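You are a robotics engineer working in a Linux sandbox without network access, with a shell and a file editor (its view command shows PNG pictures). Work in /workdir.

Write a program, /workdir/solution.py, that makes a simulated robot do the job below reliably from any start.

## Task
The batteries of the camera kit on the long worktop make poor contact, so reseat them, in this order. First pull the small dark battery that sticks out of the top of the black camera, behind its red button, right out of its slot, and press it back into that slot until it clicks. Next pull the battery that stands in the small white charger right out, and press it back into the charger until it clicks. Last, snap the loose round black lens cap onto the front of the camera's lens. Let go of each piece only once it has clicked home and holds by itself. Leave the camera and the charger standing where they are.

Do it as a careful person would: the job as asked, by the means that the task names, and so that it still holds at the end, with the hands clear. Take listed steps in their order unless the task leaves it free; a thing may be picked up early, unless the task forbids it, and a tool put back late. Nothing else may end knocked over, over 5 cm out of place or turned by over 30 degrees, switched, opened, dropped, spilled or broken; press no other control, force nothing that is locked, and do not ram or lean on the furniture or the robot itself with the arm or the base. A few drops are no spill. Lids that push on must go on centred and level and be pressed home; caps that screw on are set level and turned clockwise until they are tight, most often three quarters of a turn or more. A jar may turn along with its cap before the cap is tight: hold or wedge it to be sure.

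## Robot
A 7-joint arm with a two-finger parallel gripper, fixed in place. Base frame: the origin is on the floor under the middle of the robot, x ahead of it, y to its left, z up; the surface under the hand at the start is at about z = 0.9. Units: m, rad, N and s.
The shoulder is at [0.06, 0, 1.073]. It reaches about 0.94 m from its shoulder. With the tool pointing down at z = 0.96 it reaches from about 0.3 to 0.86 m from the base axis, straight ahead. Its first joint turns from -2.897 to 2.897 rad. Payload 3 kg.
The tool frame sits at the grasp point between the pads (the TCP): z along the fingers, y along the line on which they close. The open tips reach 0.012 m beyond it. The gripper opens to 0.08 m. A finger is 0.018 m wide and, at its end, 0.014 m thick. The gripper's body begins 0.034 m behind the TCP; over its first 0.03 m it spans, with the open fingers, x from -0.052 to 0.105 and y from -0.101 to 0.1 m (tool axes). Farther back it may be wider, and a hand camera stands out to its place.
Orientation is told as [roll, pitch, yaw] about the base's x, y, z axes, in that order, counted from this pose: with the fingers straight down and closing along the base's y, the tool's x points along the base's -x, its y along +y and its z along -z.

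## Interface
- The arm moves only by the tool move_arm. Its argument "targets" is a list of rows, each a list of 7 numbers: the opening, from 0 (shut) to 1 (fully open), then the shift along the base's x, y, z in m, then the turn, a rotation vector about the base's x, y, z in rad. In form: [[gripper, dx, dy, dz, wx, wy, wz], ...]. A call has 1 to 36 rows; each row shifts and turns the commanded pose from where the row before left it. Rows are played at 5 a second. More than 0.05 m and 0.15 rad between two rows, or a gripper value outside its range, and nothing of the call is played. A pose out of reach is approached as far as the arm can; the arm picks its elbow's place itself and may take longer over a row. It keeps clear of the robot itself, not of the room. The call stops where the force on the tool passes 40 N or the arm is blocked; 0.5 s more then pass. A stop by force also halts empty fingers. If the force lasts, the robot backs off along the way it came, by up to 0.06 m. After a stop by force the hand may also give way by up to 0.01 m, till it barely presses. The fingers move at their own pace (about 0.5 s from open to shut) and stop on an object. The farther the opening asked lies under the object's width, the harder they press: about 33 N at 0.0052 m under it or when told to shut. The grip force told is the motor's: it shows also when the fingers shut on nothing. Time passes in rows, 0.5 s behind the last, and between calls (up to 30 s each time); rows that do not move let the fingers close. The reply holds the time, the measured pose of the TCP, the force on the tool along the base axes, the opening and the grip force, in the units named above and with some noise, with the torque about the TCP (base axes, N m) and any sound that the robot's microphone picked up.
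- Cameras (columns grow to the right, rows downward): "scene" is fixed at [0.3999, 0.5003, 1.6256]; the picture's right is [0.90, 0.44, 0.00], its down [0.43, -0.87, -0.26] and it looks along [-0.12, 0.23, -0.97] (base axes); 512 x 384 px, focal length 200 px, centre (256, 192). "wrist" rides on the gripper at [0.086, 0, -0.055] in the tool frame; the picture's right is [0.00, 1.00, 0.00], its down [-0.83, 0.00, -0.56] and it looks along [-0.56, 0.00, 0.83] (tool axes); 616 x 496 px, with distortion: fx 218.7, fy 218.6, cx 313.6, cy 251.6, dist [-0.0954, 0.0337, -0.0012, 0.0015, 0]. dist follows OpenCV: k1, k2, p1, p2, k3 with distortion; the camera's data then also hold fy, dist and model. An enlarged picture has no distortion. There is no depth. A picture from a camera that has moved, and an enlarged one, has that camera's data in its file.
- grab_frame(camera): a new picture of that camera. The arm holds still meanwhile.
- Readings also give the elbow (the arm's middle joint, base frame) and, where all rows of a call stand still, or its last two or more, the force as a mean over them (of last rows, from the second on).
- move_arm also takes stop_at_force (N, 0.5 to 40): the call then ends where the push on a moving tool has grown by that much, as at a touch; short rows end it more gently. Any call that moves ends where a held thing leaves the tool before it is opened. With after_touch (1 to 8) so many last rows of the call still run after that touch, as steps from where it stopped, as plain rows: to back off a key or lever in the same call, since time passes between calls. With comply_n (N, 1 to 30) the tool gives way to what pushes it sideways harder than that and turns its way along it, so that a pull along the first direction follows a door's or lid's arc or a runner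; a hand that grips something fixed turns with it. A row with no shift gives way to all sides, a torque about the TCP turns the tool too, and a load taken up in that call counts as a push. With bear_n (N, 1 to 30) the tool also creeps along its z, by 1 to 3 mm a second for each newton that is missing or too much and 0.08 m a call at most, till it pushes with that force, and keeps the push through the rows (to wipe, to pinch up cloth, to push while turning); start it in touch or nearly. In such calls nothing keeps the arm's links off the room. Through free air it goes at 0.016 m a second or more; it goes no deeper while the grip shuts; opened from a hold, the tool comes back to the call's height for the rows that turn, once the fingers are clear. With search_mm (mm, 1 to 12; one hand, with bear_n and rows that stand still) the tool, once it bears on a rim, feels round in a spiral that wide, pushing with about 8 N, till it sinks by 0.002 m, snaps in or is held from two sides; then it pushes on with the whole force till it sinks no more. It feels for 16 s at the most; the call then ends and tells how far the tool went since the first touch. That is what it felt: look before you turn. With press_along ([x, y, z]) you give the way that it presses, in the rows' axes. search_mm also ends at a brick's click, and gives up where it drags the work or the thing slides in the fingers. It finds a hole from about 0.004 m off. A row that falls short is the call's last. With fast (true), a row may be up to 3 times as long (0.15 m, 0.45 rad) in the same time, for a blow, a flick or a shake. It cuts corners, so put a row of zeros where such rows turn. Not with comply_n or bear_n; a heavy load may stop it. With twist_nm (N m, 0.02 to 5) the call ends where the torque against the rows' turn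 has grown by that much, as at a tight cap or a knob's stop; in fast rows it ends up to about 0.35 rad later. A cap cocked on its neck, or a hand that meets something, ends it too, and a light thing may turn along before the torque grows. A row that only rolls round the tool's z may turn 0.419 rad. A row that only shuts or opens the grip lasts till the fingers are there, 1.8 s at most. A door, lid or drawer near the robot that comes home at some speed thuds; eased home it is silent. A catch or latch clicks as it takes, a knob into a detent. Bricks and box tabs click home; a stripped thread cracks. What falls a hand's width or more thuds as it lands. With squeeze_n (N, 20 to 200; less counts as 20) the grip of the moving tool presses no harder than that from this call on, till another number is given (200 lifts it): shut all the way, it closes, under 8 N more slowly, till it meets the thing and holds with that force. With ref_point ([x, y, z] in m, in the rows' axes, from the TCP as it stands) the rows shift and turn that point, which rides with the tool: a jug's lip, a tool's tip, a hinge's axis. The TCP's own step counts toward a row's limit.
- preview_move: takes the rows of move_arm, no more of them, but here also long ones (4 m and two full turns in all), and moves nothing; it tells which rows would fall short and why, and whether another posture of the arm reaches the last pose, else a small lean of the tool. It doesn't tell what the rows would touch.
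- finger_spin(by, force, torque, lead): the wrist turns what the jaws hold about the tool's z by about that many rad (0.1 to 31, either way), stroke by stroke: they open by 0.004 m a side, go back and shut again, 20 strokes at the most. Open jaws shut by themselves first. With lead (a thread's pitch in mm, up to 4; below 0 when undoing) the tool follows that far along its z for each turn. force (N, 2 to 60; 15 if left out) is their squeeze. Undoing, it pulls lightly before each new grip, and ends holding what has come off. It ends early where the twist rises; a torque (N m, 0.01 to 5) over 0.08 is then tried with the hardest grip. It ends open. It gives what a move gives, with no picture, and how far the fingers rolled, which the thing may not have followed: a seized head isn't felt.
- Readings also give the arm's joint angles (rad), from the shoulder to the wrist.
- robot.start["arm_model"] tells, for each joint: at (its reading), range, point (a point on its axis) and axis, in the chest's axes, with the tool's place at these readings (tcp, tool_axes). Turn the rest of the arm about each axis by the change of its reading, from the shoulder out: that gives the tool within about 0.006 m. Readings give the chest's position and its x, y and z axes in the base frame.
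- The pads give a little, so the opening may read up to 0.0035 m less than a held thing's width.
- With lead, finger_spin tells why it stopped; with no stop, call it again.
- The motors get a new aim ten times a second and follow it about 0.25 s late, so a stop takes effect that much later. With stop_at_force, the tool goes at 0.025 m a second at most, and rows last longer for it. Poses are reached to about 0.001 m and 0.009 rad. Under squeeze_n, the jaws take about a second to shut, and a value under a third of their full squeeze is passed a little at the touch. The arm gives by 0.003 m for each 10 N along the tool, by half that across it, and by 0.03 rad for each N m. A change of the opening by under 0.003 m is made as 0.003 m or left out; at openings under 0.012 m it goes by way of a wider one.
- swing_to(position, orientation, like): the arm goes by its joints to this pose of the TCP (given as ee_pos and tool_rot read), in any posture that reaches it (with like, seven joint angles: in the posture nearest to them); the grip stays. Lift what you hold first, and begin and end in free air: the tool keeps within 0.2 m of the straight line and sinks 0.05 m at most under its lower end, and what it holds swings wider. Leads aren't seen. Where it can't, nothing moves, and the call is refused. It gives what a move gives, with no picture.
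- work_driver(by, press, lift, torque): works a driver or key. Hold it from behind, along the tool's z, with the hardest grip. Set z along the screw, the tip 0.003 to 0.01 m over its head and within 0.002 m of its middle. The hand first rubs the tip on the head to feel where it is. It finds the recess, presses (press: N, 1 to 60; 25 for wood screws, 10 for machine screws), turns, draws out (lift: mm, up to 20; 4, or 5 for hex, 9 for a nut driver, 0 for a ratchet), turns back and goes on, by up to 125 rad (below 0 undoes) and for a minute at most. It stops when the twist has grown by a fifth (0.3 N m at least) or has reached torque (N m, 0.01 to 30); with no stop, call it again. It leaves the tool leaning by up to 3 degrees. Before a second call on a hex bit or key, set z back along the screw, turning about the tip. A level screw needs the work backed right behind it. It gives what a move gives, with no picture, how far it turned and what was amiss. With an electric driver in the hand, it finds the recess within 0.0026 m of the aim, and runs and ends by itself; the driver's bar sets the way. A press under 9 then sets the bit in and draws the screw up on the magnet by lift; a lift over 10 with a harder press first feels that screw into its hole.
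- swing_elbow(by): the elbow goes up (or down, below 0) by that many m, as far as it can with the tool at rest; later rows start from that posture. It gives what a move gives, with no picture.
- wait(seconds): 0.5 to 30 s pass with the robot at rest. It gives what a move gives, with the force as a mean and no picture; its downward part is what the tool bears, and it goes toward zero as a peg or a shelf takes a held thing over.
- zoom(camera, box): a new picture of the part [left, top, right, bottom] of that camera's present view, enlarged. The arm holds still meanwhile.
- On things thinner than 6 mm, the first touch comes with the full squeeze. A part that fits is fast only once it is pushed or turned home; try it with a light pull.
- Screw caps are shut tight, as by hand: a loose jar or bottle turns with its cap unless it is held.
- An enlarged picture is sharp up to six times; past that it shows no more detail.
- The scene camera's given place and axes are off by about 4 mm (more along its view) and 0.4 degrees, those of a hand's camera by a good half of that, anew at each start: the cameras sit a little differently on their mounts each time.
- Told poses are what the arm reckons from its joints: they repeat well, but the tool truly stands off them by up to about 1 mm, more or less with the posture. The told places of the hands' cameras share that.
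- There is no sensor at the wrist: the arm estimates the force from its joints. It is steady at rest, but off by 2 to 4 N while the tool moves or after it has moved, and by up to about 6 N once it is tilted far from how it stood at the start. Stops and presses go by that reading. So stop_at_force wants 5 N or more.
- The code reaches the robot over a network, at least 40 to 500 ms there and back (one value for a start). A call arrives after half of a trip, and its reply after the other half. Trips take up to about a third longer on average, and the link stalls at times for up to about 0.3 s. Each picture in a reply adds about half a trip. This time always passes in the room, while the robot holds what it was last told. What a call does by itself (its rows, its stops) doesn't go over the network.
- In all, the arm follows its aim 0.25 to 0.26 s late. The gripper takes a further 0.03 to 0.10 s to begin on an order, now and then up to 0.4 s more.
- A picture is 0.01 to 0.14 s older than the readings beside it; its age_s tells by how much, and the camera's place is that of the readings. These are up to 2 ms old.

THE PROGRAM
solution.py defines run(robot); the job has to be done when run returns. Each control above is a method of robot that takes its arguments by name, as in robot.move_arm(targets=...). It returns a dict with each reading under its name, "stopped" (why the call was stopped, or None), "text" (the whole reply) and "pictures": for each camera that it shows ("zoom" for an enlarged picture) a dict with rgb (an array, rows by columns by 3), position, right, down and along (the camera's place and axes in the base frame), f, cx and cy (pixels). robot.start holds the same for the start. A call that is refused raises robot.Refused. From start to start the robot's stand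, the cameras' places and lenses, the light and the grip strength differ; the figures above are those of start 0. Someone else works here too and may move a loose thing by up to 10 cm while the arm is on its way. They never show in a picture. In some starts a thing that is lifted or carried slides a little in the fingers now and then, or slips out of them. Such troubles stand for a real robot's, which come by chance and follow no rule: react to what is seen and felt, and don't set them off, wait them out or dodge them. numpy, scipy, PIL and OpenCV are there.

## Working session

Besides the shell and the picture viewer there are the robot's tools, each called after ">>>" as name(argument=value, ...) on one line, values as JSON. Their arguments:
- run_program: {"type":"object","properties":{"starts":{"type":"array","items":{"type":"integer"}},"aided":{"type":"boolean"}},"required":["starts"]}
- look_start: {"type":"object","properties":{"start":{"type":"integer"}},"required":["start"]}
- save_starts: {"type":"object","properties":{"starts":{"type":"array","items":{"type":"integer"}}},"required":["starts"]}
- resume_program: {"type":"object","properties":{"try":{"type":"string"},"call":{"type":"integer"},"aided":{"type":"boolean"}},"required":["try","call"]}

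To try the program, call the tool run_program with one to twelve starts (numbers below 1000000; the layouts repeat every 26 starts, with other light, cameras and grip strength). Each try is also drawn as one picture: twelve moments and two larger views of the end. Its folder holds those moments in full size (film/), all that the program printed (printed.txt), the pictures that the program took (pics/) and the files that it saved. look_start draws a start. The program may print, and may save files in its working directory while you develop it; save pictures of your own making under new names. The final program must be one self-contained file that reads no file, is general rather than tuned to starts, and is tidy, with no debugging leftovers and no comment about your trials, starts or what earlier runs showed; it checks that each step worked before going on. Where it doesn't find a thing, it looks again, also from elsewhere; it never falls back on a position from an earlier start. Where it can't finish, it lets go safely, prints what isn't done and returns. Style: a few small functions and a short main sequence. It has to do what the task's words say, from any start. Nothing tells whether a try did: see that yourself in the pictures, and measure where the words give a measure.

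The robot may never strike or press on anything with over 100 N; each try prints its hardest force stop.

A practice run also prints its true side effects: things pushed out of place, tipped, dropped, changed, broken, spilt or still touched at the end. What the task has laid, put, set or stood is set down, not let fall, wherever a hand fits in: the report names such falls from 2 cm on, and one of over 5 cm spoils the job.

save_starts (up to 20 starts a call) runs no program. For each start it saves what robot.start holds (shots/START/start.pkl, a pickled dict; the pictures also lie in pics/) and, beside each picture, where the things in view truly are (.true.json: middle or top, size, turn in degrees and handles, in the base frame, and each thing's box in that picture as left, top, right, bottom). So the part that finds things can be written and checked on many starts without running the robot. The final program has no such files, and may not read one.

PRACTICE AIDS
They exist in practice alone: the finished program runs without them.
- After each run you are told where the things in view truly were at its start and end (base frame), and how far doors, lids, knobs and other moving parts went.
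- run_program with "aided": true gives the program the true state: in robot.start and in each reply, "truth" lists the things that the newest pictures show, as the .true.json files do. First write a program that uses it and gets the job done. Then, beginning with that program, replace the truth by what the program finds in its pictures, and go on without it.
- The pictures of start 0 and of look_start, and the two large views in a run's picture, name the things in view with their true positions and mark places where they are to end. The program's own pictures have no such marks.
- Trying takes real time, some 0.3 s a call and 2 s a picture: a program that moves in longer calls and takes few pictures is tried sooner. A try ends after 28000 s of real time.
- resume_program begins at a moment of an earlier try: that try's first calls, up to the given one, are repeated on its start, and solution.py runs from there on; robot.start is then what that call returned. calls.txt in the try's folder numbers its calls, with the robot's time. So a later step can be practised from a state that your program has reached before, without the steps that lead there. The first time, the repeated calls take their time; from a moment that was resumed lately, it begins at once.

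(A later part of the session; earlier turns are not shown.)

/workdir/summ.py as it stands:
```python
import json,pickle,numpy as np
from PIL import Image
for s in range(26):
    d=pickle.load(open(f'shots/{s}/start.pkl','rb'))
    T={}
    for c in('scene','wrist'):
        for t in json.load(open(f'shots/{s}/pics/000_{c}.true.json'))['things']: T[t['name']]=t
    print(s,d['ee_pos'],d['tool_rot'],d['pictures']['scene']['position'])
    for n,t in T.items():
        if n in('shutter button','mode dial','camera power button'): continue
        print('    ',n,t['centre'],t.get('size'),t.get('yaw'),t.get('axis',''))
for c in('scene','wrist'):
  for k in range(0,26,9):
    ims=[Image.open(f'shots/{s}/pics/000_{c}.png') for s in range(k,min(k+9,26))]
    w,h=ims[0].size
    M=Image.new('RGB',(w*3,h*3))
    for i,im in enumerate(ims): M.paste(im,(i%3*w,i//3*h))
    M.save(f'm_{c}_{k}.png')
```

```bash
cd /workdir/v2; cat main.py
```

```text
"""Reseat the two batteries of the camera kit, then snap the cap onto the lens."""
import pickle  #D
from collections import namedtuple
from contextlib import suppress

import cv2
import numpy as np
from scipy.optimize import least_squares
from scipy.spatial.transform import Rotation as Rot

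UP = np.array([0.0, 0.0, 1.0])
DOWN = np.diag([-1.0, 1.0, -1.0])
TABLE = 0.9
TIPS = 0.012

# A pose is (x, y, z, yaw) of a thing's foot. The thing's own x runs across it, its y from front to back.
BUTTON = np.array([-0.0520, -0.0040, 0.0753])
DIAL_MARK = np.array([0.0442, 0.0181, 0.0862])
FLASH = np.array([0.0022, -0.0231, 0.0881])
CAP_SEAT = np.array([0.0012, -0.0695, 0.0403])
BARREL = np.array([0.0015, -0.0435, 0.039])
FOOTPRINT = [(-0.072, -0.04, 0), (-0.072, 0.034, 0), (0.072, 0.034, 0), (0.072, -0.012, 0),
             (0.034, -0.066, 0), (-0.03, -0.066, 0)]
CHARGER_TEXT = np.array([0.0, -0.0221, 0.025])

CAP_RADIUS = 0.0293
CAP_FACE = 0.009
PAD_CORNER = np.array([-0.009, 0.0, TIPS])
PICK_LEAN = np.radians(48)
FIT_LEAN = PICK_LEAN - np.pi / 2
FOLLOW_THROUGH = 0.02
TAP_OFFSETS = [(0, 0, 0), (-0.0005, 0, -0.001), (0.0007, 0, 0.0005)]
HELD_FACE = PAD_CORNER + CAP_FACE * np.array([np.sin(PICK_LEAN), 0, -np.cos(PICK_LEAN)])
BATTERY_HALF = 0.0075
ARROW_HEIGHT = 0.0113

# Position, orientation and joint angles that lead the arm upright past the robot's mast and down before it.
PAST_MAST = [([-0.18, 0.10, 1.86], [1.5, -0.69, 0.85], [2.0, -0.3, 0.4, 0.6, 0, 1.3, 1]),
             ([0.25, 0.13, 1.87], [0, -1.54, 0.6], [0.6, -0.3, 0, 0.6, 0, 1.3, 0]),
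             ([0.42, 0.25, 1.26], [0, 0, 0.6], [0.6, -0.4, 0, 2.0, 0, 1.5, 0])]

# Prints: size, the widest stroke, the widest gap between letters, and 1 if light or -1 if dark.
Print = namedtuple('Print', 'length width stroke gap shade')
CAP_WORD = Print(0.0326, 0.006, 0.003, 0.002, 1)
CHARGER_WORD = Print(0.0386, 0.0035, 0.002, 0.004, -1)
FLASH_WINDOW = Print(0.0185, 0.006, 0.008, 0.0005, 1)
ARROW = Print(0.0061, 0.006, 0.006, 0.0005, 1)


class Failed(Exception):
    """A step cannot be finished."""


class OutOfReach(Failed):
    """The arm cannot get to a pose."""


# ---------------------------------------------------------------- geometry

def turn(vector):
    return Rot.from_rotvec(vector).as_matrix()


def hand(yaw, lean):
    """Tool axes with the wrist camera facing the yaw; a lean below 0 swings the fingers that way."""
    return turn(UP * yaw) @ turn([0, lean, 0]) @ DOWN


def heading(vector):
    return np.arctan2(vector[1], vector[0])


def nearest(angle, to, period=2 * np.pi):
    return angle - period * np.round((angle - to) / period)


def own_axes(pose):
    return turn(UP * pose[3])


def facing(pose):
    """Yaw of a hand that looks at the thing's front."""
    return pose[3] + np.pi / 2


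def place(pose, local):
    """Base coordinates of a point on a thing that stands at the pose."""
    return pose[:3] + own_axes(pose) @ local


def shifted(pose, local):
    return np.append(place(pose, local), pose[3])


def stands_at(pose, goal):
    return np.linalg.norm((pose - goal)[:2]) < 0.006 and abs(nearest(pose[3] - goal[3], 0)) < 0.07


def level(vector):
    return vector * [1, 1, 0]


# ---------------------------------------------------------------- pictures

def axes(pic):
    return np.stack([pic['right'], pic['down'], pic['along']], 1)


def matrix(pic, fy):
    return np.array([[pic['f'], 0, pic['cx']], [0, fy, pic['cy']], [0, 0, 1]])


def corrected(pic, error):
    """The picture with its camera shifted and turned by the mounting error."""
    right, down, along = (axes(pic) @ turn(error[3:])).T
    return dict(pic, position=pic['position'] + axes(pic) @ error[:3], right=right, down=down, along=along)


def project(pic, points):
    d = (points - pic['position']) @ axes(pic)
    return d[..., :2] / np.maximum(d[..., 2:], 1e-6) * pic['f'] + [pic['cx'], pic['cy']]


def onto(pic, pixels, z):
    """Where the rays through the pixels meet the level z."""
    xy = (np.asarray(pixels, float) - [pic['cx'], pic['cy']]) / pic['f']
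    rays = xy @ axes(pic)[:, :2].T + pic['along']
    return pic['position'] + rays * (z - pic['position'][2]) / np.minimum(rays[..., 2:], -1e-3)


def flattened(pic, centre, frame, half, step):
    """Log brightness on a square of the frame's x-y plane, and the point that each cell shows."""
    x, y = np.meshgrid(*[np.arange(-half, half + step / 2, step)] * 2)
    grid = centre + np.dstack([x, y]) @ frame[:, :2].T
    grey = cv2.GaussianBlur(pic['rgb'].mean(2).astype('f4'), (0, 0), 0.8)
    pixels = project(pic, grid).astype('f4')
    return cv2.remap(np.log(grey + 10), pixels, None, cv2.INTER_LINEAR, borderMode=cv2.BORDER_REPLICATE), grid


def outlines(mask):
    return cv2.findContours(mask.astype('u1'), cv2.RETR_EXTERNAL, cv2.CHAIN_APPROX_NONE)[0]


def middle(outline):
    moments = cv2.moments(outline)
    return np.array([moments['m10'], moments['m01']]) / moments['m00']


def patches(pic, mask, z):
    """Place and shape of each patch of a mask, laid on the level z."""
    found = []
    for outline in (o for o in outlines(mask) if cv2.contourArea(o) > 1):
        mm = (1000 * onto(pic, outline[:, 0], z)[:, :2]).astype('f4')
        centre, sides, _ = cv2.minAreaRect(mm)
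        found.append(dict(centre=np.append(np.divide(centre, 1000), z), pixel=middle(outline),
                          width=min(sides) / 1000, length=max(sides) / 1000,
                          fill=cv2.contourArea(mm) / max(np.prod(sides), 1e-6)))
    return found


def find_print(pic, sign, centre, frame, reach):
    """Middle and long side of a print on the frame's x-y plane near the centre, or None."""
    step = 0.0002
    face, grid = flattened(pic, centre, frame, reach + sign.length / 2, step)
    ink = cv2.morphologyEx(sign.shade * face, cv2.MORPH_TOPHAT, np.ones((int(sign.stroke / step) | 1,) * 2))
    gap = cv2.getStructuringElement(cv2.MORPH_ELLIPSE, (int(sign.gap / step) | 1,) * 2)
    for contrast in (0.3, 0.15, 0.5, 0.8):
        for outline in outlines(cv2.morphologyEx((ink > contrast).astype('u1'), cv2.MORPH_CLOSE, gap)):
            corners = cv2.boxPoints(cv2.minAreaRect(outline))
            short, long = sorted(np.diff(corners[:3], axis=0) * step, key=np.linalg.norm)
            if (abs(np.linalg.norm(long) - sign.length) < max(0.08 * sign.length, 0.0012)
                    and abs(np.linalg.norm(short) - sign.width) < 0.0012):
                point = grid[0, 0] + frame[:, :2] @ middle(cv2.convexHull(outline)) * step
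                if np.linalg.norm(point - centre) < reach:
                    return point, frame[:, :2] @ long
    return None


# ---------------------------------------------------------------- the things in the pictures

def red_patches(pic):
    r, g, b = cv2.GaussianBlur(pic['rgb'].astype('f4'), (0, 0), 0.8).transpose(2, 0, 1)
    return patches(pic, np.minimum(r - g, r - 2 * g + b) / (r + 25) > 0.15, TABLE + BUTTON[2])


def button_spots(pic):
    found = [p for p in red_patches(pic) if 0.004 < p['width'] and p['length'] < 0.03]
    return [p['centre'] for p in sorted(found, key=lambda p: abs(p['width'] - 0.013))]


def charger_spots(pic):
    """Middles of white patches of the charger's size."""
    white = cv2.GaussianBlur(pic['rgb'].min(2), (0, 0), 0.8)
    mask = (white > 1.5 * cv2.medianBlur(white, 151) + 8).astype('u1')
    found = patches(pic, cv2.morphologyEx(mask, cv2.MORPH_OPEN, np.ones((2, 2))), TABLE + 0.018)
    return [p['centre'] for p in found if 0.06 < p['width'] and p['length'] < 0.11 and p['fill'] > 0.5]


def cap_spots(pic, step=0.002):
    """Middles of round edges of the cap's size and height, the clearest first."""
    plan, grid = flattened(pic, onto(pic, [pic['cx'], pic['cy']], TABLE + CAP_FACE), np.eye(3), 200 * step, step)
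    dy, dx = np.gradient(cv2.GaussianBlur(plan, (0, 0), 1))
    score, radius = 0, CAP_RADIUS / step
    for angle in np.linspace(0, 2 * np.pi, 48, endpoint=False):
        c, s = float(np.cos(angle)), float(np.sin(angle))
        edge = np.clip((abs(c * dx + s * dy) - 2 * abs(c * dy - s * dx)) / 0.01, 0, 1)
        score = score + cv2.getRectSubPix(edge, plan.shape, (200 + radius * c, 200 + radius * s)) / 48
    peaks = np.argwhere((score == cv2.dilate(score, np.ones((25, 25)))) & (score > 0.76))
    return [grid[i, j] for i, j in sorted(peaks, key=lambda ij: -score[tuple(ij)])]


def see_camera(pic):
    """The camera's pose and (landmark, pixel) pairs from its red button and dial mark, or None."""
    reds, span = red_patches(pic), DIAL_MARK - BUTTON
    for button in (p['pixel'] for p in reds if 0.008 < p['width'] and p['length'] < 0.022):
        for mark in (p['pixel'] for p in reds if p['width'] < 0.005 and 0.003 < p['length'] < 0.014):
            start = onto(pic, button, TABLE + BUTTON[2])
            seen = onto(pic, mark, TABLE + DIAL_MARK[2]) - start
            if abs(np.linalg.norm(seen) - np.linalg.norm(span)) < 0.012:
                yaw = heading(seen) - heading(span)
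                return np.append(start - turn(UP * yaw) @ BUTTON, yaw), [(BUTTON, button), (DIAL_MARK, mark)]
    return None


def follow_camera(pic, pose):
    """The pose shifted to where the picture shows the camera's button, or None."""
    expected = place(pose, BUTTON)
    for button in (p['pixel'] for p in red_patches(pic) if 0.008 < p['width'] and p['length'] < 0.022):
        moved = onto(pic, button, expected[2]) - expected
        if np.linalg.norm(moved) < 0.015:
            return pose + np.append(moved, 0)
    return None


def follow_charger(pic, pose, reach=0.015):
    """The charger's pose from the word on its top, near the given pose, or None."""
    word = find_print(pic, CHARGER_WORD, place(pose, CHARGER_TEXT), own_axes(pose), reach)
    if word is None:
        return None
    yaw = nearest(heading(word[1]), pose[3], np.pi)
    return np.append(word[0] - turn(UP * yaw) @ CHARGER_TEXT, yaw)


# A slot: the middle of its rim on the host, its depth, the opening that clears its battery, the host's finder.
Slot = namedtuple('Slot', 'rim depth clear follow')
CAMERA_SLOT = Slot(np.array([-0.0487, 0.023, 0.072]), 0.030, 0.41, follow_camera)
CHARGER_SLOT = Slot(np.array([0.0, 0.006, 0.043]), 0.016, 0.55, follow_charger)


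# ---------------------------------------------------------------- the arm

class Arm:
    """Keeps the commanded pose, the wrist camera's mounting error and the last click heard."""

    def __init__(self, robot):
        self.robot, self.state = robot, robot.start
        self.grip, self.latched, self.mount_error = 1.0, True, np.zeros(6)
        self.aim_p, self.aim_R = self.p, self.R
        self.log, self.truth, self.n = [], {}, 0  #D
        self.lens = robot.grab_frame(camera='wrist')['pictures']['wrist']
        self.lens_place = self.R.T @ (self.lens['position'] - self.p)
        self.lens_axes = self.R.T @ axes(self.lens)

    @property
    def p(self):
        return np.array(self.state['ee_pos'])

    @property
    def R(self):
        return Rot.from_euler('xyz', self.state['tool_rot']).as_matrix() @ DOWN

    @property
    def opening(self):
        return self.state['opening']

    @property
    def load(self):
        return self.state['force'][2]

    def angles(self):
        """Commanded yaw and lean of the hand."""
        return heading(self.aim_R[:, 1]) - np.pi / 2, np.arctan2(self.aim_R[2, 0], -self.aim_R[2, 2])

    def play(self, rows, **options):
        """Play rows of move_arm; False if they were cut short."""
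        for first in range(0, len(rows), 36):
            self.state = self.robot.move_arm(targets=rows[first:first + 36], **options)
            for line in self.state['text'].splitlines():
                for word in line.replace(',', ' ').split() if line.startswith('heard') else ():
                    self.latched = {'snap': True, 'pop': False}.get(word, self.latched)
                if line.startswith('heard') or 'reach' in line: self.log.append(f'[{caller()}:{line[:50].replace("heard: ", "")}]')  #D
            if self.state['stopped'] and 'changed by as much' not in self.state['stopped']: self.log.append(f'[{caller()}:{self.state["stopped"][:70]}]')  #D
            if self.state['stopped'] or 'out of reach' in self.state['text']:
                self.aim_p, self.aim_R = self.p, self.R
                return False
        return True

    def move(self, p, yaw=None, lean=None, step=0.04, rows=None, grip=None, **options):
        """Go straight to a pose, turning the way round that the wrist allows; False if cut short."""
        (yaw0, lean0), free = self.angles(), np.radians(47)
        start = np.array([nearest(yaw0, heading(self.aim_p) + free), lean0])
        end = np.array([nearest(yaw0 if yaw is None else yaw, heading(p) + free), lean0 if lean is None else lean])
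        rows = rows or 1 + int(max(np.linalg.norm(p - self.aim_p) / step, np.linalg.norm(end - start) / 0.11))
        way = [self.aim_R] + [hand(*angles) for angles in np.linspace(start, end, rows + 1)[1:]]
        turns = [Rot.from_matrix(after @ before.T).as_rotvec() for before, after in zip(way, way[1:])]
        shift, self.aim_p, self.aim_R = (p - self.aim_p) / rows, p, way[-1]
        self.grip = self.grip if grip is None else grip
        return self.play([np.r_[self.grip, shift, w].tolist() for w in turns], **options)

    def shift(self, by, **options):
        return self.move(self.aim_p + by, **options)

    def go(self, p, *angles, **options):
        """A move through free air, which nothing should stop."""
        for _ in range(3):
            if self.move(p, *angles, **options):
                return
            if self.state['stopped'] and 'left the tool' not in self.state['stopped']:
                raise Failed('the way is blocked')
        raise OutOfReach('a pose is out of reach')

    def set_grip(self, grip):
        self.shift(0, rows=3, grip=grip)

    def touch(self, depth):
        """Sink until something is felt; False if nothing was."""
        return not self.shift(-depth * UP, step=0.002, stop_at_force=6)

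    def view(self):
        pic = self.robot.grab_frame(camera='wrist')['pictures']['wrist']
        rgb = cv2.undistort(pic['rgb'], matrix(pic, pic['fy']), np.array(pic['dist']), None, matrix(pic, pic['f']))
        self.keep(dict(pic, rgb=rgb))  #D
        return corrected(dict(pic, rgb=rgb), self.mount_error)

    def zoom(self, point, radius):
        """An enlarged picture of what lies within the radius of a point."""
        lens, ray = self.lens, (self.R.T @ (point - self.p) - self.lens_place) @ self.lens_axes
        pixel = cv2.projectPoints(ray, np.zeros(3), np.zeros(3), matrix(lens, lens['fy']), np.array(lens['dist']))[0]
        size = np.array(lens['rgb'].shape[1::-1])
        half = size * np.clip(radius * lens['f'] / abs(ray[2]) / size[0], 1 / 12, 1 / 2)
        centre = np.clip(pixel.ravel(), half, size - half)
        box = np.r_[centre - half, centre + half].astype(int).tolist()
< truncated lines 344-446 >
...rger', stations_by(camera), charger_spots, examine)


def find_cap(arm, camera):
    """The place on the worktop under the cap's middle, and whether the cap lies with its printed face up."""
    def examine(spot):
        arm.go(level(spot) + (TABLE + 0.13) * UP, pick_yaw(spot, camera), 0.3)
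        pic = arm.zoom(spot, 0.06)
        for disc in cap_spots(pic, 0.0005):
            word = find_print(pic, CAP_WORD, disc, np.eye(3), 0.006)
            return (disc if word is None else word[0]) - CAP_FACE * UP, word is not None
        return None

    return look_for(arm, 'lens cap', stations_by(camera), cap_spots, examine)


def aim_at_lens(arm, camera):
    """The camera's pose as seen from above its front, with the hand leaning as it fits the cap; or None."""
    for height in (0.16, 0.14):
        arm.go(place(camera, CAP_SEAT + [0, -0.03, height]), facing(camera), FIT_LEAN, step=0.03)
        pic = arm.zoom(place(camera, 0.08 * UP), 0.07)
        seen = see_camera(pic)
        if seen is None:
            continue
        pose, pairs = seen
        window = find_print(pic, FLASH_WINDOW, place(pose, FLASH), own_axes(pose) @ turn([1.0, 0, 0]), 0.004)
        if window is not None:
            pairs.append((FLASH, project(pic, window[0])))
            pose = least_squares(lambda x: np.ravel([project(pic, place(x, a)) - b for a, b in pairs]), pose).x
        arm.say('lens', len(pairs), pose[2] - TABLE, arm.off('camera', pose))  #D
        return pose
    return None


def locate_camera(arm, camera):
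    """The camera's pose, looked for anew if it doesn't stand about where it is thought to."""
    seen = aim_at_lens(arm, camera)
    if seen is None:
        camera = find_camera(arm, stations_by(camera))
        seen = aim_at_lens(arm, camera)
    return camera if seen is None else seen


# ---------------------------------------------------------------- the batteries

def holds_battery(arm):
    return arm.grip == 0 and 0.026 < arm.opening < 0.033


def watch(arm, slot, pose):
    """The host's pose as a close look at its slot shows it, or None."""
    return slot.follow(arm.zoom(place(pose, slot.rim + [0, -0.018, -0.005]), 0.05), pose)


def release(arm, slot, pose):
    arm.set_grip(slot.clear)
    arm.go(level(arm.aim_p) + (place(pose, slot.rim)[2] + 0.05) * UP, step=0.012)


def grip_battery(arm, slot, pose, aside):
    """Shut the fingers on the battery with their tips on the slot's rim; False if they don't get there."""
    low = place(pose, slot.rim + [aside, 0, TIPS])
    arm.go(low + 0.028 * UP, facing(pose), 0, grip=slot.clear)
    arm.shift(level(low - arm.p))
    if slot.clear > 0.45:
        if arm.touch(0.022):
            return False
        arm.set_grip(0.395)
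    arm.touch(arm.aim_p[2] - low[2] + 0.008)
    arm.say('seat', own_axes(pose).T @ (arm.p - low), 'F', arm.load)  #D
    if abs(arm.p[2] - low[2]) > 0.002:
        return False
    if not arm.latched:
        arm.shift(0.004 * UP)
    arm.set_grip(0)
    return holds_battery(arm)


def lever(arm):
    """Rock the fingertips on the rim: that draws the battery off its catch while holding its host down."""
    arm.shift(-0.006 * UP, rows=2)
    for lean in (-0.05, -0.08, -0.11, -0.13):
        arm.shift(0, lean=lean, rows=2)
        if not arm.latched:
            break
    arm.shift(0.008 * UP, rows=2)
    arm.say('lever', lean, arm.latched)  #D


def pull_out(arm, slot, pose):
    """Pull the battery right out. Returns the host's pose and the TCP's place over the slot, or None."""
    seat, before = arm.p, watch(arm, slot, pose)
    if arm.latched:
        lever(arm)
    arm.shift(0.005 * UP, lean=0)
    after = watch(arm, slot, pose)
    arm.say('lifted', None if before is None or after is None else (after - before)[:3], arm.latched, arm.opening)  #D
    if arm.latched or before is None or after is None or np.linalg.norm((after - before)[:3]) > 0.0022:
        arm.touch(0.015)
        return None
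    arm.move(level(arm.aim_p) + (seat[2] + 0.052) * UP, step=0.01)
    arm.say('out', arm.p - seat, arm.opening)  #D
    if not holds_battery(arm):
        return None
    return after, seat + (after - before)[:3]


def arrow_miss(arm, slot, pose):
    """How far the battery, standing on the rim, is off the slot, by the arrow on its face."""
    frame, wanted = own_axes(pose), place(pose, slot.rim + [0, -BATTERY_HALF, ARROW_HEIGHT])
    pic = arm.zoom(wanted, 0.04)
    arrow = find_print(pic, ARROW, wanted, frame @ turn([np.pi / 2, 0, 0]), 0.012)
    return np.zeros(3) if arrow is None else onto(pic, project(pic, arrow[0]), wanted[2]) - wanted


def enter_slot(arm, slot, pose, seat):
    """Lower the battery into its slot, correcting where it lands on the rim; False if it doesn't go in."""
    def inside():
        return arm.p[2] - seat[2] < slot.depth - 0.005

    arm.move(seat + (slot.depth + 0.012) * UP, step=0.01)
    arm.shift(level(seat - arm.p))
    for attempt in range(6):
        arm.touch(slot.depth + 0.022)
        arm.say('enter', own_axes(pose).T @ (arm.p - seat), arm.opening)  #D
        if not inside() and attempt % 2:
            arm.shift(0, rows=2, bear_n=8, search_mm=4)
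            arm.aim_p, arm.aim_R = arm.p, arm.R
            arm.say('search', own_axes(pose).T @ (arm.p - seat), arm.opening)  #D
        if inside() or not holds_battery(arm):
            return holds_battery(arm)
        aim = arm.p - arrow_miss(arm, slot, pose) + 0.004 * UP
        arm.say('arrow', own_axes(pose).T @ (aim - arm.p))  #D
        arm.shift(0.004 * UP)
        arm.move(aim)
        arm.shift(level(aim - arm.p))
    return False


def press_home(arm):
    """Press until the catch clicks, then take the load off; False if it doesn't hold."""
    for _ in range(3):
        start = arm.aim_p
        while not arm.latched and arm.load < 30 and start[2] - arm.aim_p[2] < 0.03 and arm.shift(-0.002 * UP):
            pass
        arm.say('press', start[2] - arm.aim_p[2], 'F', arm.load, arm.latched)  #D
        if start[2] - arm.aim_p[2] > 0.002:
            arm.move(start - 0.002 * UP, step=0.003)
        if arm.latched:
            return True
    return False


def press_top(arm, slot, pose):
    """Press a battery that sits loose in its slot home with the shut fingertips."""
    above = place(pose, slot.rim + [0, 0, 0.04 - slot.depth + TIPS + 0.01])
    arm.go(above, grip=0.1, rows=4)
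    arm.shift(-0.02 * UP, step=0.002, stop_at_force=16)
    arm.go(above + 0.015 * UP)
    arm.say('top', arm.latched)  #D


def reseat(arm, slot, find_host):
    """Pull a battery right out of its slot and press it back until it clicks."""
    arm.latched, pose = True, find_host()
    for aside in (-0.0003, -0.0008, 0.0005, -0.0014, 0, -0.0008, 0.001):
        arm.go(place(pose, slot.rim + 0.05 * UP), facing(pose), 0, grip=slot.clear)
        seen = watch(arm, slot, pose)
        arm.say('hover', None if seen is None else (seen - pose)[:3], arm.off('camera' if slot is CAMERA_SLOT else 'battery charger', seen))  #D
        if seen is None:
            pose = find_host()
            continue
        pose = seen
        out = grip_battery(arm, slot, pose, aside) and pull_out(arm, slot, pose)
        if out and enter_slot(arm, slot, *out):
            break
        if out and holds_battery(arm):
            raise Failed('the battery does not go back into its slot')
        release(arm, slot, pose)
    else:
        raise Failed('the battery could not be pulled out')
    press_home(arm)
    release(arm, slot, pose)
    arm.say('released', arm.latched)  #D
    for _ in range(2):
        if not arm.latched:
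            press_top(arm, slot, out[0])
    if not arm.latched:
        raise Failed('the battery did not click home')
    arm.go(level(arm.aim_p) + (TABLE + 0.125) * UP, grip=1)
    return pose


# ---------------------------------------------------------------- the lens cap

def holds_cap(arm):
    return arm.grip == 0 and 0.052 < arm.opening < 0.062


def pick_yaw(spot, camera):
    """A yaw in which the leaning hand, whose body lies low beside its fingers, keeps off the camera."""
    def room(yaw):
        along, aside, _ = (np.array([place(camera, corner) - spot for corner in FOOTPRINT]) @ turn(UP * yaw)).T
        return min(0.01, np.max([-along - 0.015, along - 0.145, abs(aside) - 0.1], 0).min())

    return max(heading(spot) + np.radians([130, 160, 100, 195, 70, -70, -105]), key=room)


def come_down(arm, point, yaw, lean):
    """Lower the corner of the pads to a point, until the worktop is felt."""
    low = point - hand(yaw, lean) @ PAD_CORNER
    arm.go(low + 0.04 * UP, yaw, lean)
    arm.go(low + 0.008 * UP, step=0.02)
    arm.touch(0.02)


def rise(arm):
    arm.go(arm.aim_p + 0.04 * UP, step=0.02)
    arm.go(level(arm.aim_p) + (TABLE + 0.07) * UP, None, 0.2)


def pick_cap(arm, camera):
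    """Take the cap by its rim with the hand leaning, so that it can be stood on edge. Returns how it lay."""
    arm.grip = 0.95
    spot, face_up = find_cap(arm, camera)
    come_down(arm, spot, pick_yaw(spot, camera), PICK_LEAN)
    arm.set_grip(0)
    arm.say('capgrip', spot, face_up, float(round(57.3 * nearest(pick_yaw(spot, camera) - heading(spot), 0.8))), arm.opening)  #D
    rise(arm)
    return spot, face_up


def put_down(arm, spot, face_up):
    """Lay the held cap face up on a free spot. To turn it over, it is stood on edge and taken anew."""
    yaw, centre = heading(spot) + np.pi / 2, spot + CAP_RADIUS * UP
    arm.go(level(arm.aim_p) + (TABLE + 0.14) * UP)
    arm.go(spot + 0.14 * UP, yaw, 0)
    if face_up:
        come_down(arm, spot, yaw, PICK_LEAN)
    else:
        come_down(arm, centre, yaw, FIT_LEAN)
        arm.set_grip(0.95)
        arm.go(centre + 0.003 * UP, yaw, 0.7)
        arm.set_grip(0)
        arm.say('regrip', arm.opening)  #D
        arm.go(centre + 0.01 * UP, rows=2)
        arm.go(arm.aim_p, yaw, -0.4)
        arm.touch(0.04)
    arm.set_grip(0.95)
    rise(arm)


def cap_in_hand(arm):
    """The middle of the held cap's face in the tool frame, or None."""
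    expected, frame = arm.p + arm.R @ HELD_FACE, arm.R @ hand(0, PICK_LEAN).T
    pic = arm.zoom(expected, 0.045)
    word = find_print(pic, CAP_WORD._replace(length=0.032), expected, frame, 0.012)
    if word is None:
        arm.say('inhand None')  #D
        return None
    face = pic['position'] + (word[0] - pic['position']) * CAP_WORD.length / np.linalg.norm(word[1])
    arm.say('inhand', frame.T @ (face - expected))  #D
    return arm.R.T @ (face - arm.p) * [1, 0, 1]


def tcp_at_seat(camera, face=HELD_FACE):
    return place(camera, CAP_SEAT) - hand(facing(camera), FIT_LEAN) @ face


def tap_on(arm, camera):
    """Snap the held cap on with a short quick push, which the camera's mass stands. Returns the camera's pose."""
    arm.latched, frame, yaw = False, own_axes(camera), facing(camera)
    for offset in ([0, -0.1, 0.03], [0, -0.085, 0], [0, -0.06, 0]):
        if holds_cap(arm):
            arm.go(tcp_at_seat(camera) + frame @ offset, yaw, FIT_LEAN, step=0.025)
    face = cap_in_hand(arm) if holds_cap(arm) else None
    if face is None:
        return camera
    stroke = tcp_at_seat(camera, face) - (0.75 * arm.p + 0.25 * arm.aim_p)
    arm.shift(stroke * (1 + FOLLOW_THROUGH / np.linalg.norm(stroke)), yaw=yaw, lean=FIT_LEAN, rows=1, fast=True)
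    arm.say('tap', arm.latched, frame.T @ (arm.p - tcp_at_seat(camera, face)), arm.state['force'])  #D
    for up, swing in ((0.0015, 0), (-0.003, 0), (0.0015, 0.04), (0, -0.04)):
        if not arm.latched:
            arm.shift(frame @ [0, 0.001, up], yaw=yaw + swing, rows=1)
    if not arm.latched:
        arm.go(arm.aim_p - 0.05 * frame[:, 1], step=0.015)
    return shifted(camera, [0, FOLLOW_THROUGH, 0])


def cap_stays_on(arm):
    """Let go of the cap and see whether it sits on the lens."""
    face, frame = arm.p + arm.R @ HELD_FACE, arm.R @ hand(0, PICK_LEAN).T
    arm.set_grip(0.9)
    arm.go(arm.aim_p + 0.04 * frame[:, 2], step=0.015)
    word = find_print(arm.zoom(face, 0.05), CAP_WORD, face, frame, 0.012)
    arm.say('on', None if word is None else frame.T @ (word[0] - face), arm.latched)  #D
    arm.go(arm.aim_p + 0.12 * UP)
    return arm.latched and word is not None


def slide_camera(arm, camera, goal):
    """Take the standing camera by its bare lens barrel and slide it to the goal. Returns its pose."""
    def tcp(pose, offset=(0, 0, 0)):
        return place(pose, BARREL + offset) - hand(facing(pose), FIT_LEAN) @ PAD_CORNER

    for _ in range(3):
        arm.say('off', own_axes(goal).T @ (camera - goal)[:3], float(round(57.3 * nearest(camera[3] - goal[3], 0), 1)))  #D
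        if stands_at(camera, goal):
            break
        arm.go(tcp(camera, [0, -0.04, 0.03]), facing(camera), FIT_LEAN, grip=0.9)
        arm.go(tcp(camera, [0, -0.03, 0]))
        arm.go(tcp(camera), step=0.006)
        arm.set_grip(0)
        arm.say('barrel', arm.opening)  #D
        arm.move(tcp(goal), facing(goal), step=0.004)
        arm.set_grip(0.9)
        arm.go(tcp(goal, [0, -0.035, 0.01]), step=0.015)
        camera = locate_camera(arm, goal)
    return camera


def fit_cap(arm, camera):
    """Snap the cap onto the lens. The camera is first drawn forward by as much as the push sends it back."""
    home = camera = locate_camera(arm, camera)
    ready, rest, dropped = shifted(home, [0, -FOLLOW_THROUGH, 0]), None, False
    for offset in TAP_OFFSETS * 3:
        if not dropped:
            camera = slide_camera(arm, camera, ready)
        spot, face_up = pick_cap(arm, camera)
        rest = spot if rest is None else rest
        if holds_cap(arm) and face_up and stands_at(camera, ready):
            camera = tap_on(arm, shifted(camera, offset))
            if arm.latched and cap_stays_on(arm):
                return
        dropped = not holds_cap(arm)
        if not dropped:
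            put_down(arm, rest, face_up)
        camera = locate_camera(arm, camera)
    raise Failed('the cap did not snap on')


# ---------------------------------------------------------------- the job

def let_go(arm):
    """Set down whatever is held and take the hand clear."""
    if arm.grip == 0 and arm.opening > 0.005:
        arm.touch(arm.p[2] - TABLE)
    arm.set_grip(min(1, arm.opening / 0.08 + 0.1))
    for _ in range(2):
        arm.move(level(arm.aim_p) + max(arm.aim_p[2], TABLE + 0.125) * UP, step=0.02)


def run(robot):
    arm = Arm(robot)
    undone = ['reseat the camera battery', 'reseat the charger battery', 'fit the lens cap']
    try:
        clear_mast(arm)
        camera = reseat(arm, CAMERA_SLOT, lambda: find_camera(arm, stations_around(arm)))
        undone.pop(0)
        reseat(arm, CHARGER_SLOT, lambda: find_charger(arm, camera))
        undone.pop(0)
        arm.go(place(camera, [-0.1, -0.12, 0.2]))
        fit_cap(arm, camera)
        arm.say('DONE')  #D
    except (Failed, robot.Refused) as trouble:
        arm.say('FAILED', str(trouble))  #D
        let_go(arm)
        print(f'Stopped: {trouble}. Not done: {", ".join(undone)}.')
```

```bash
cd /workdir/v2; cat t12.py; cat build.py; cat summ.py; cat d.py
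```

```text
def holds_battery(arm):
    return arm.state['grasp_force']>6 and 0.026 < arm.opening < 0.033

def pull_out(arm, slot, pose):
    seat, before = arm.p, watch(arm, slot, pose)
    if arm.latched:
        lever(arm)
    arm.shift(0.005 * UP, lean=0, grip=(arm.opening-UNDER)/0.08 if UNDER else 0)
    after = watch(arm, slot, pose)
    if arm.latched or before is None or after is None or np.linalg.norm((after - before)[:3]) > 0.0022:
        arm.touch(0.015)
        return None
    g=(arm.opening,arm.state['grasp_force'])
    arm.move(level(arm.aim_p) + (seat[2] + 0.052) * UP, step=0.01)
    arm.info=(g,arm.opening,arm.state['grasp_force'])
    if not holds_battery(arm):
        return None
    return after, seat + (after - before)[:3]

def run(robot):
    arm=Arm(robot); arm.keep=lambda p:None; clear_mast(arm)
    camera=find_camera(arm, stations_around(arm)); charger=find_charger(arm,camera)
    hosts=[[CAMERA_SLOT,camera,'camera battery',True],[CHARGER_SLOT,charger,'spare battery',True]]
    lifts=0
    for k in range(N):
        if not hosts: break
        h=hosts[k%len(hosts)]; slot,pose,name,arm.latched=h
        arm.go(level(arm.aim_p)+(TABLE+0.135)*UP)
        arm.go(place(pose, slot.rim + 0.065 * UP), facing(pose), 0, grip=slot.clear)
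        arm.go(place(pose, slot.rim + 0.05 * UP))
        seen=watch(arm,slot,pose); pose=h[1]=pose if seen is None else seen
        arm.info=None
        out = grip_battery(arm, slot, pose, -0.0003) and pull_out(arm, slot, pose)
        ok = out and enter_slot(arm, slot, *out)
        lifts+=arm.info is not None
        lost=arm.info is not None and not holds_battery(arm)
        if ok: arm.set_grip(0); press_home(arm)
        release(arm,slot,pose); h[3]=arm.latched
        if lost or k<2:
            arm.truth.pop(name,None); arm.zoom(place(pose,slot.rim),0.2); t=arm.truth.get(name)
            rel=None if t is None else np.round(1000*(own_axes(pose).T@(t['centre']-pose[:3])-slot.rim)).tolist()
            print(name[0],k,'LOST' if lost else 'held',arm.info,rel,t and (t['tilt'],round(t['yaw']-np.degrees(pose[3]))),arm.state['clock'],file=open('slips.txt','a'))
            if lost and (t is None or t['tilt']>8 or abs(rel[0])+abs(rel[1])>5): hosts.remove(h)
    print('lifts',lifts,file=open('slips.txt','a'))
N=24
UNDER=0.002
import sys,re
s=open('/workdir/v2/main.py').read()
if len(sys.argv)>1 and sys.argv[1]=='final':
    s=re.sub(r'#D\{.*?#D\}\n','',s,flags=re.S); s=''.join(l for l in s.splitlines(True) if not l.rstrip().endswith('#D'))
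elif len(sys.argv)>1: s+='\n\n'+open(sys.argv[1]).read()
open('/workdir/solution.py','w').write(s); compile(s,'s','exec')
import sys,glob,re
for d in sorted(glob.glob(f'/workdir/runs/{sys.argv[1]}_start*'),key=lambda s:int(s.split('start')[1])):
    out=[]
    for l in open(d+'/log.txt'):
        ev=[e for e in re.findall(r'\[([a-z_]+:[^\]]*)\]',l) if e not in('lever:pop','grip_battery:pop','press_home:snap','tap_on:snap')]
        out+=['<'+e[:60]+'>' for e in ev]
        l=re.sub(r'\[[a-z_]+:[^\]]*\] ?','',l).strip(); w=l.split(' ',2)[2]; k=w.split()[0]; v=[float(x) for x in re.findall(r'-?\d+\.?\d*',w)]
        short=w.replace(', ',' ')
        if k=='examine' and 'True' in w or k=='survey' and v[0]<3 or k=='released' and 'True' in w or k=='stroke': continue
        if k=='hover' and 'None' not in w and max(map(abs,v[:2]))<1: continue
        if k=='seat' and abs(v[2])<0.7 or k=='lever' and 'False' in w and v[0]>-0.06: continue
        if k=='lifted' and 'None' not in w and 'False' in w and (v[0]**2+v[1]**2)**.5<2.2: continue
        if k=='out' and v[3]>0.026 or k=='press' and 'True' in w and v[1]<26 or k=='lens' and v[0]==3 and abs(v[1])<1: continue
        if k=='enter' and v[2]<2.5: out.append('in'); continue
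        if k=='capgrip' and 'True' in w and 0.056<v[4]<0.059: continue
        if k=='off' and abs(v[0])<3 and (abs(v[1])<3 or abs(v[1]-20)<0.1) and abs(v[3])<1.5 or k=='barrel' and 0.058<v[0]<0.06: continue
        if k=='inhand' and abs(v[0])<2.6 and abs(v[2])<2: continue
        if k=='tap': out.append(('T' if 'True' in w else 'f')+f'({v[0]},{v[2]})'); continue
        if k=='on' and 'None' not in w and 'True' in w: continue
        out.append(short)
    print(d.split('start')[1],l.split()[0],'; '.join(out))
import glob,pickle,numpy as np,cv2,re
from PIL import Image
def L(tag,runs='03[68]',k=None):
    out=[]
    for d in sorted(glob.glob(f'/workdir/runs/{runs}_start*'),key=lambda s:int(s.split('start')[1])):
        fs=sorted(glob.glob(d+f'/*_{tag}.pkl'))
        if k is not None: fs=fs[k:k+1] if k>=0 else fs[k:][:1]
        for f in fs: out.append(dict(pickle.load(open(f,'rb')),start=int(d.split('start')[1]),file=f))
    return out
def tile(ims,cols,scale=1,g=0.75):
    ims=[cv2.resize(i if i.ndim==3 else np.dstack([i]*3),None,fx=scale,fy=scale,interpolation=cv2.INTER_AREA) for i in ims]
    h=max(i.shape[0] for i in ims); w=max(i.shape[1] for i in ims)
    M=np.zeros((h*((len(ims)+cols-1)//cols),w*cols,3),'uint8')
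    for i,im in enumerate(ims): M[i//cols*h:i//cols*h+im.shape[0],i%cols*w:i%cols*w+im.shape[1]]=255*(np.clip(im,0,255)/255.)**g
    Image.fromarray(M).save('/workdir/m.png')
```

```bash
cd /workdir/v2; sed -n 340,452p main.py
```

```text
        half = size * np.clip(radius * lens['f'] / abs(ray[2]) / size[0], 1 / 12, 1 / 2)
        centre = np.clip(pixel.ravel(), half, size - half)
        box = np.r_[centre - half, centre + half].astype(int).tolist()
        reply = self.robot.zoom(camera='wrist', box=box)
        self.truth.update({t['name']: t for t in reply.get('truth') or []}); self.keep(reply['pictures']['zoom'])  #D
        return corrected(reply['pictures']['zoom'], self.mount_error)
#D{
    def keep(self, pic):
        self.n += 1
        pickle.dump(dict(corrected(pic, self.mount_error), p=self.p, R=self.R, opening=self.opening, truth=dict(self.truth), error=self.mount_error), open(f'{self.n:03d}_{caller()}.pkl', 'wb'))

    def say(self, *a):
        a = [np.round(x * 1000, 1).tolist() if isinstance(x, (np.ndarray, np.floating)) else x for x in a]
        print(f"{self.state['clock']:.0f}s #{self.n}", *self.log, *a, file=open('log.txt', 'a')); self.log = []

    def off(self, name, pose):
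        t = self.truth.get(name)
        return '' if t is None or pose is None else f"err{np.round(1000 * own_axes(pose).T @ (pose[:3] - t['centre']), 1)[:2]}/{np.degrees(nearest(pose[3] - np.radians(t['yaw']), 0)):.1f}"


def caller():
    import sys
    f = sys._getframe(1)
    while 'self' in f.f_locals or f.f_code.co_name.startswith('<'): f = f.f_back
    return f.f_code.co_name
#D}


# ---------------------------------------------------------------- finding the things

def clear_mast(arm):
    """Bring the arm to the front if it stands behind the robot's mast."""
    forward = turn(UP * -0.7 * np.sign(arm.p[1])) @ arm.p - arm.p
    if "robot's body" in arm.robot.preview_move(targets=[[1, *forward.tolist(), 0, 0, 0]])['text']:
        for position, orientation, joints in PAST_MAST:
            with suppress(arm.robot.Refused):
                arm.state = arm.robot.swing_to(position=position, orientation=orientation, like=joints)
            arm.say('swing', arm.state['joint angles'])  #D
        arm.aim_p, arm.aim_R = arm.p, arm.R


def look_for(arm, name, stations, spots, examine):
    """From one station after another, examine the likely spots until the thing is found."""
    for station in stations:
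        with suppress(OutOfReach):
            arm.go(*station)
            for spot in [s for s in spots(arm.view()) if 0.3 < np.hypot(*s[:2]) < 0.92][:3]:
                found = examine(spot)
                arm.say('examine', name, spot, found is not None)  #D
                if found is not None:
                    return found
    raise Failed(f'the {name} was not found')


def stations_around(arm):
    """Places to look out over the room from, the nearest first."""
    bearings = sorted(np.linspace(-1.5, 1.5, 7), key=lambda a: abs(a - heading(arm.p)))
    return [(turn(UP * a) @ [radius, 0, height], a, -0.3)
            for count in (3, 7) for radius, height in ((0.46, 1.25), (0.52, 1.2)) for a in bearings[:count]]


def stations_by(camera):
    offsets = [(0.08, -0.1, 0.25), (-0.15, -0.14, 0.25), (0.2, -0.22, 0.25), (0, -0.22, 0.25), (0.08, -0.1, 0.25)]
    return [(place(camera, offset), facing(camera), 0) for offset in offsets]


def survey_camera(arm, guess):
    """The camera's pose from three sides, which also tell the wrist camera's mounting error; or None."""
    sights = []
    for roll in (-0.96, 0.96, 0):
        arm.go(place(guess, 0.153 * UP), facing(guess) + roll, 0)
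        pic = arm.zoom(place(guess, BUTTON[2] * UP), 0.075)
        seen = see_camera(pic)
        if seen is None:
            return None
        sights += [(pic, *pair) for pair in seen[1]]

    def misses(x):
        pose = np.insert(x[:3], 2, TABLE)
        pixels = [project(corrected(pic, x[3:]), place(pose, local)) - pixel for pic, local, pixel in sights]
        return np.r_[np.ravel(pixels) / 0.5, x[3:6] / 0.002, x[6:] / 0.003]

    fit = least_squares(misses, np.r_[np.delete(seen[0], 2), np.zeros(6)], x_scale=0.001)
    arm.say('survey', round(float(np.abs(fit.fun).max()), 1), fit.x[3:], arm.off('camera', np.insert(fit.x[:3], 2, TABLE)))  #D
    if np.abs(fit.fun).max() > 6:
        return None
    arm.mount_error = arm.mount_error + fit.x[3:]
    return np.insert(fit.x[:3], 2, TABLE)


def find_camera(arm, stations):
    def examine(spot):
        arm.go(spot + turn(UP * heading(spot)) @ [-0.09, 0, 0.19], heading(spot), 0)
        seen = see_camera(arm.zoom(spot, 0.15))
        return seen and survey_camera(arm, seen[0])

    return look_for(arm, 'camera', stations, button_spots, examine)


def find_charger(arm, camera):
    def examine(spot):
        guess = np.r_[spot[:2], TABLE, camera[3]]
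        arm.go(place(guess, [0, -0.03, 0.125]), facing(guess), 0)
        return follow_charger(arm.zoom(spot, 0.07), guess, 0.03)

    return look_for(arm, 'charger', stations_by(camera), charger_spots, examine)


def find_cap(arm, camera):
    """The place on the worktop under the cap's middle, and whether the cap lies with its printed face up."""
    def examine(spot):
        arm.go(level(spot) + (TABLE + 0.13) * UP, pick_yaw(spot, camera), 0.3)
        pic = arm.zoom(spot, 0.06)
```

```bash
cd /workdir; ls runs | tail -30; ls runs/083_start72; cat runs/083_start72/calls.txt | head -60; cat runs/083_start72/log.txt
```

```text
077_start0
077_start63
077_start68
077_start69
078_start63
079_start63
080_start68
081_start63
082_start46
082_start48
082_start6
082_start63
082_start68
083_start69
083_start70
083_start71
083_start72
083_start73
083_start74
083_start75
083_start76
083_start77
083_start78
083_start79
083_start80
084_start68
084_start69
084_start72
084_start73
084_start78
001_look_for.pkl
002_look_for.pkl
003_examine.pkl
004_survey_camera.pkl
005_survey_camera.pkl
006_survey_camera.pkl
007_watch.pkl
008_watch.pkl
009_watch.pkl
010_watch.pkl
011_watch.pkl
012_watch.pkl
013_watch.pkl
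014_watch.pkl
015_watch.pkl
calls.txt
film
film.png
log.txt
pics
printed.txt
solution.py
1 0.1 s grab_frame
2 0.4 s preview_move
3 2.5 s move_arm
4 2.7 s grab_frame
5 4.7 s move_arm
6 4.9 s grab_frame
7 7.0 s move_arm
8 7.2 s zoom
9 9.3 s move_arm
10 9.5 s zoom
11 13.9 s move_arm
12 14.1 s zoom
13 16.7 s move_arm
14 16.9 s zoom
15 18.6 s move_arm
16 18.8 s zoom
17 19.8 s move_arm
18 20.7 s move_arm
19 25.0 s move_arm
20 26.2 s move_arm
21 26.4 s zoom
22 27.6 s move_arm
23 28.7 s move_arm
24 29.9 s move_arm
25 30.8 s move_arm
26 30.9 s zoom
27 32.8 s move_arm
28 34.1 s move_arm
29 35.2 s move_arm
30 36.1 s move_arm
31 36.3 s zoom
32 37.4 s move_arm
33 38.2 s move_arm
34 40.4 s move_arm
35 41.7 s move_arm
36 42.8 s move_arm
37 43.7 s move_arm
38 43.9 s zoom
39 44.9 s move_arm
40 45.8 s move_arm
41 47.9 s move_arm
42 49.2 s move_arm
43 50.3 s move_arm
44 51.2 s move_arm
45 51.4 s zoom
46 52.5 s move_arm
47 53.4 s move_arm
48 55.4 s move_arm
49 56.7 s move_arm
50 57.8 s move_arm
51 58.7 s move_arm
52 58.9 s zoom
53 59.9 s move_arm
54 60.8 s move_arm
55 62.8 s move_arm
56 64.1 s move_arm
57 65.2 s move_arm
58 66.1 s move_arm
59 66.3 s zoom
60 67.3 s move_arm
17s #6 survey 1.5 [-2.2, -0.8, -0.8, 0.1, 2.6, 2.5] 
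17s #6 examine camera [256.9, 673.7, 975.3] True
19s #7 hover [0.1, -0.4, 0.0] 
25s #7 seat [-0.6, 0.9, 1.4] F 1.8
30s #8 [lever:pop] lever -0.05 False
31s #9 lifted [-0.1, 0.7, 0.0] False 0.0291
33s #9 [pull_out:stopped in row 5: the held thing left the tool; the commanded pose is ] out [0.1, -0.5, 52.1] 0.0
36s #10 hover [0.2, 0.1, 0.0] 
40s #10 seat [1.3, -0.1, 21.5] F 2.9
44s #11 hover [-1.4, 0.3, 0.0] 
48s #11 seat [1.2, -0.1, 19.0] F 1.3
51s #12 hover [-0.8, -0.3, 0.0] 
55s #12 seat [1.2, 0.3, 21.4] F 2.3
59s #13 hover [-1.3, 0.3, 0.0] 
63s #13 seat [0.0, 0.0, 20.4] F 1.6
66s #14 hover [-0.2, -0.4, 0.0] 
70s #14 seat [0.5, 0.7, 19.3] F 3.0
74s #15 hover [-1.3, 0.1, 0.0] 
78s #15 seat [0.2, 0.0, 18.7] F 2.5
80s #15 FAILED the battery could not be pulled out
```

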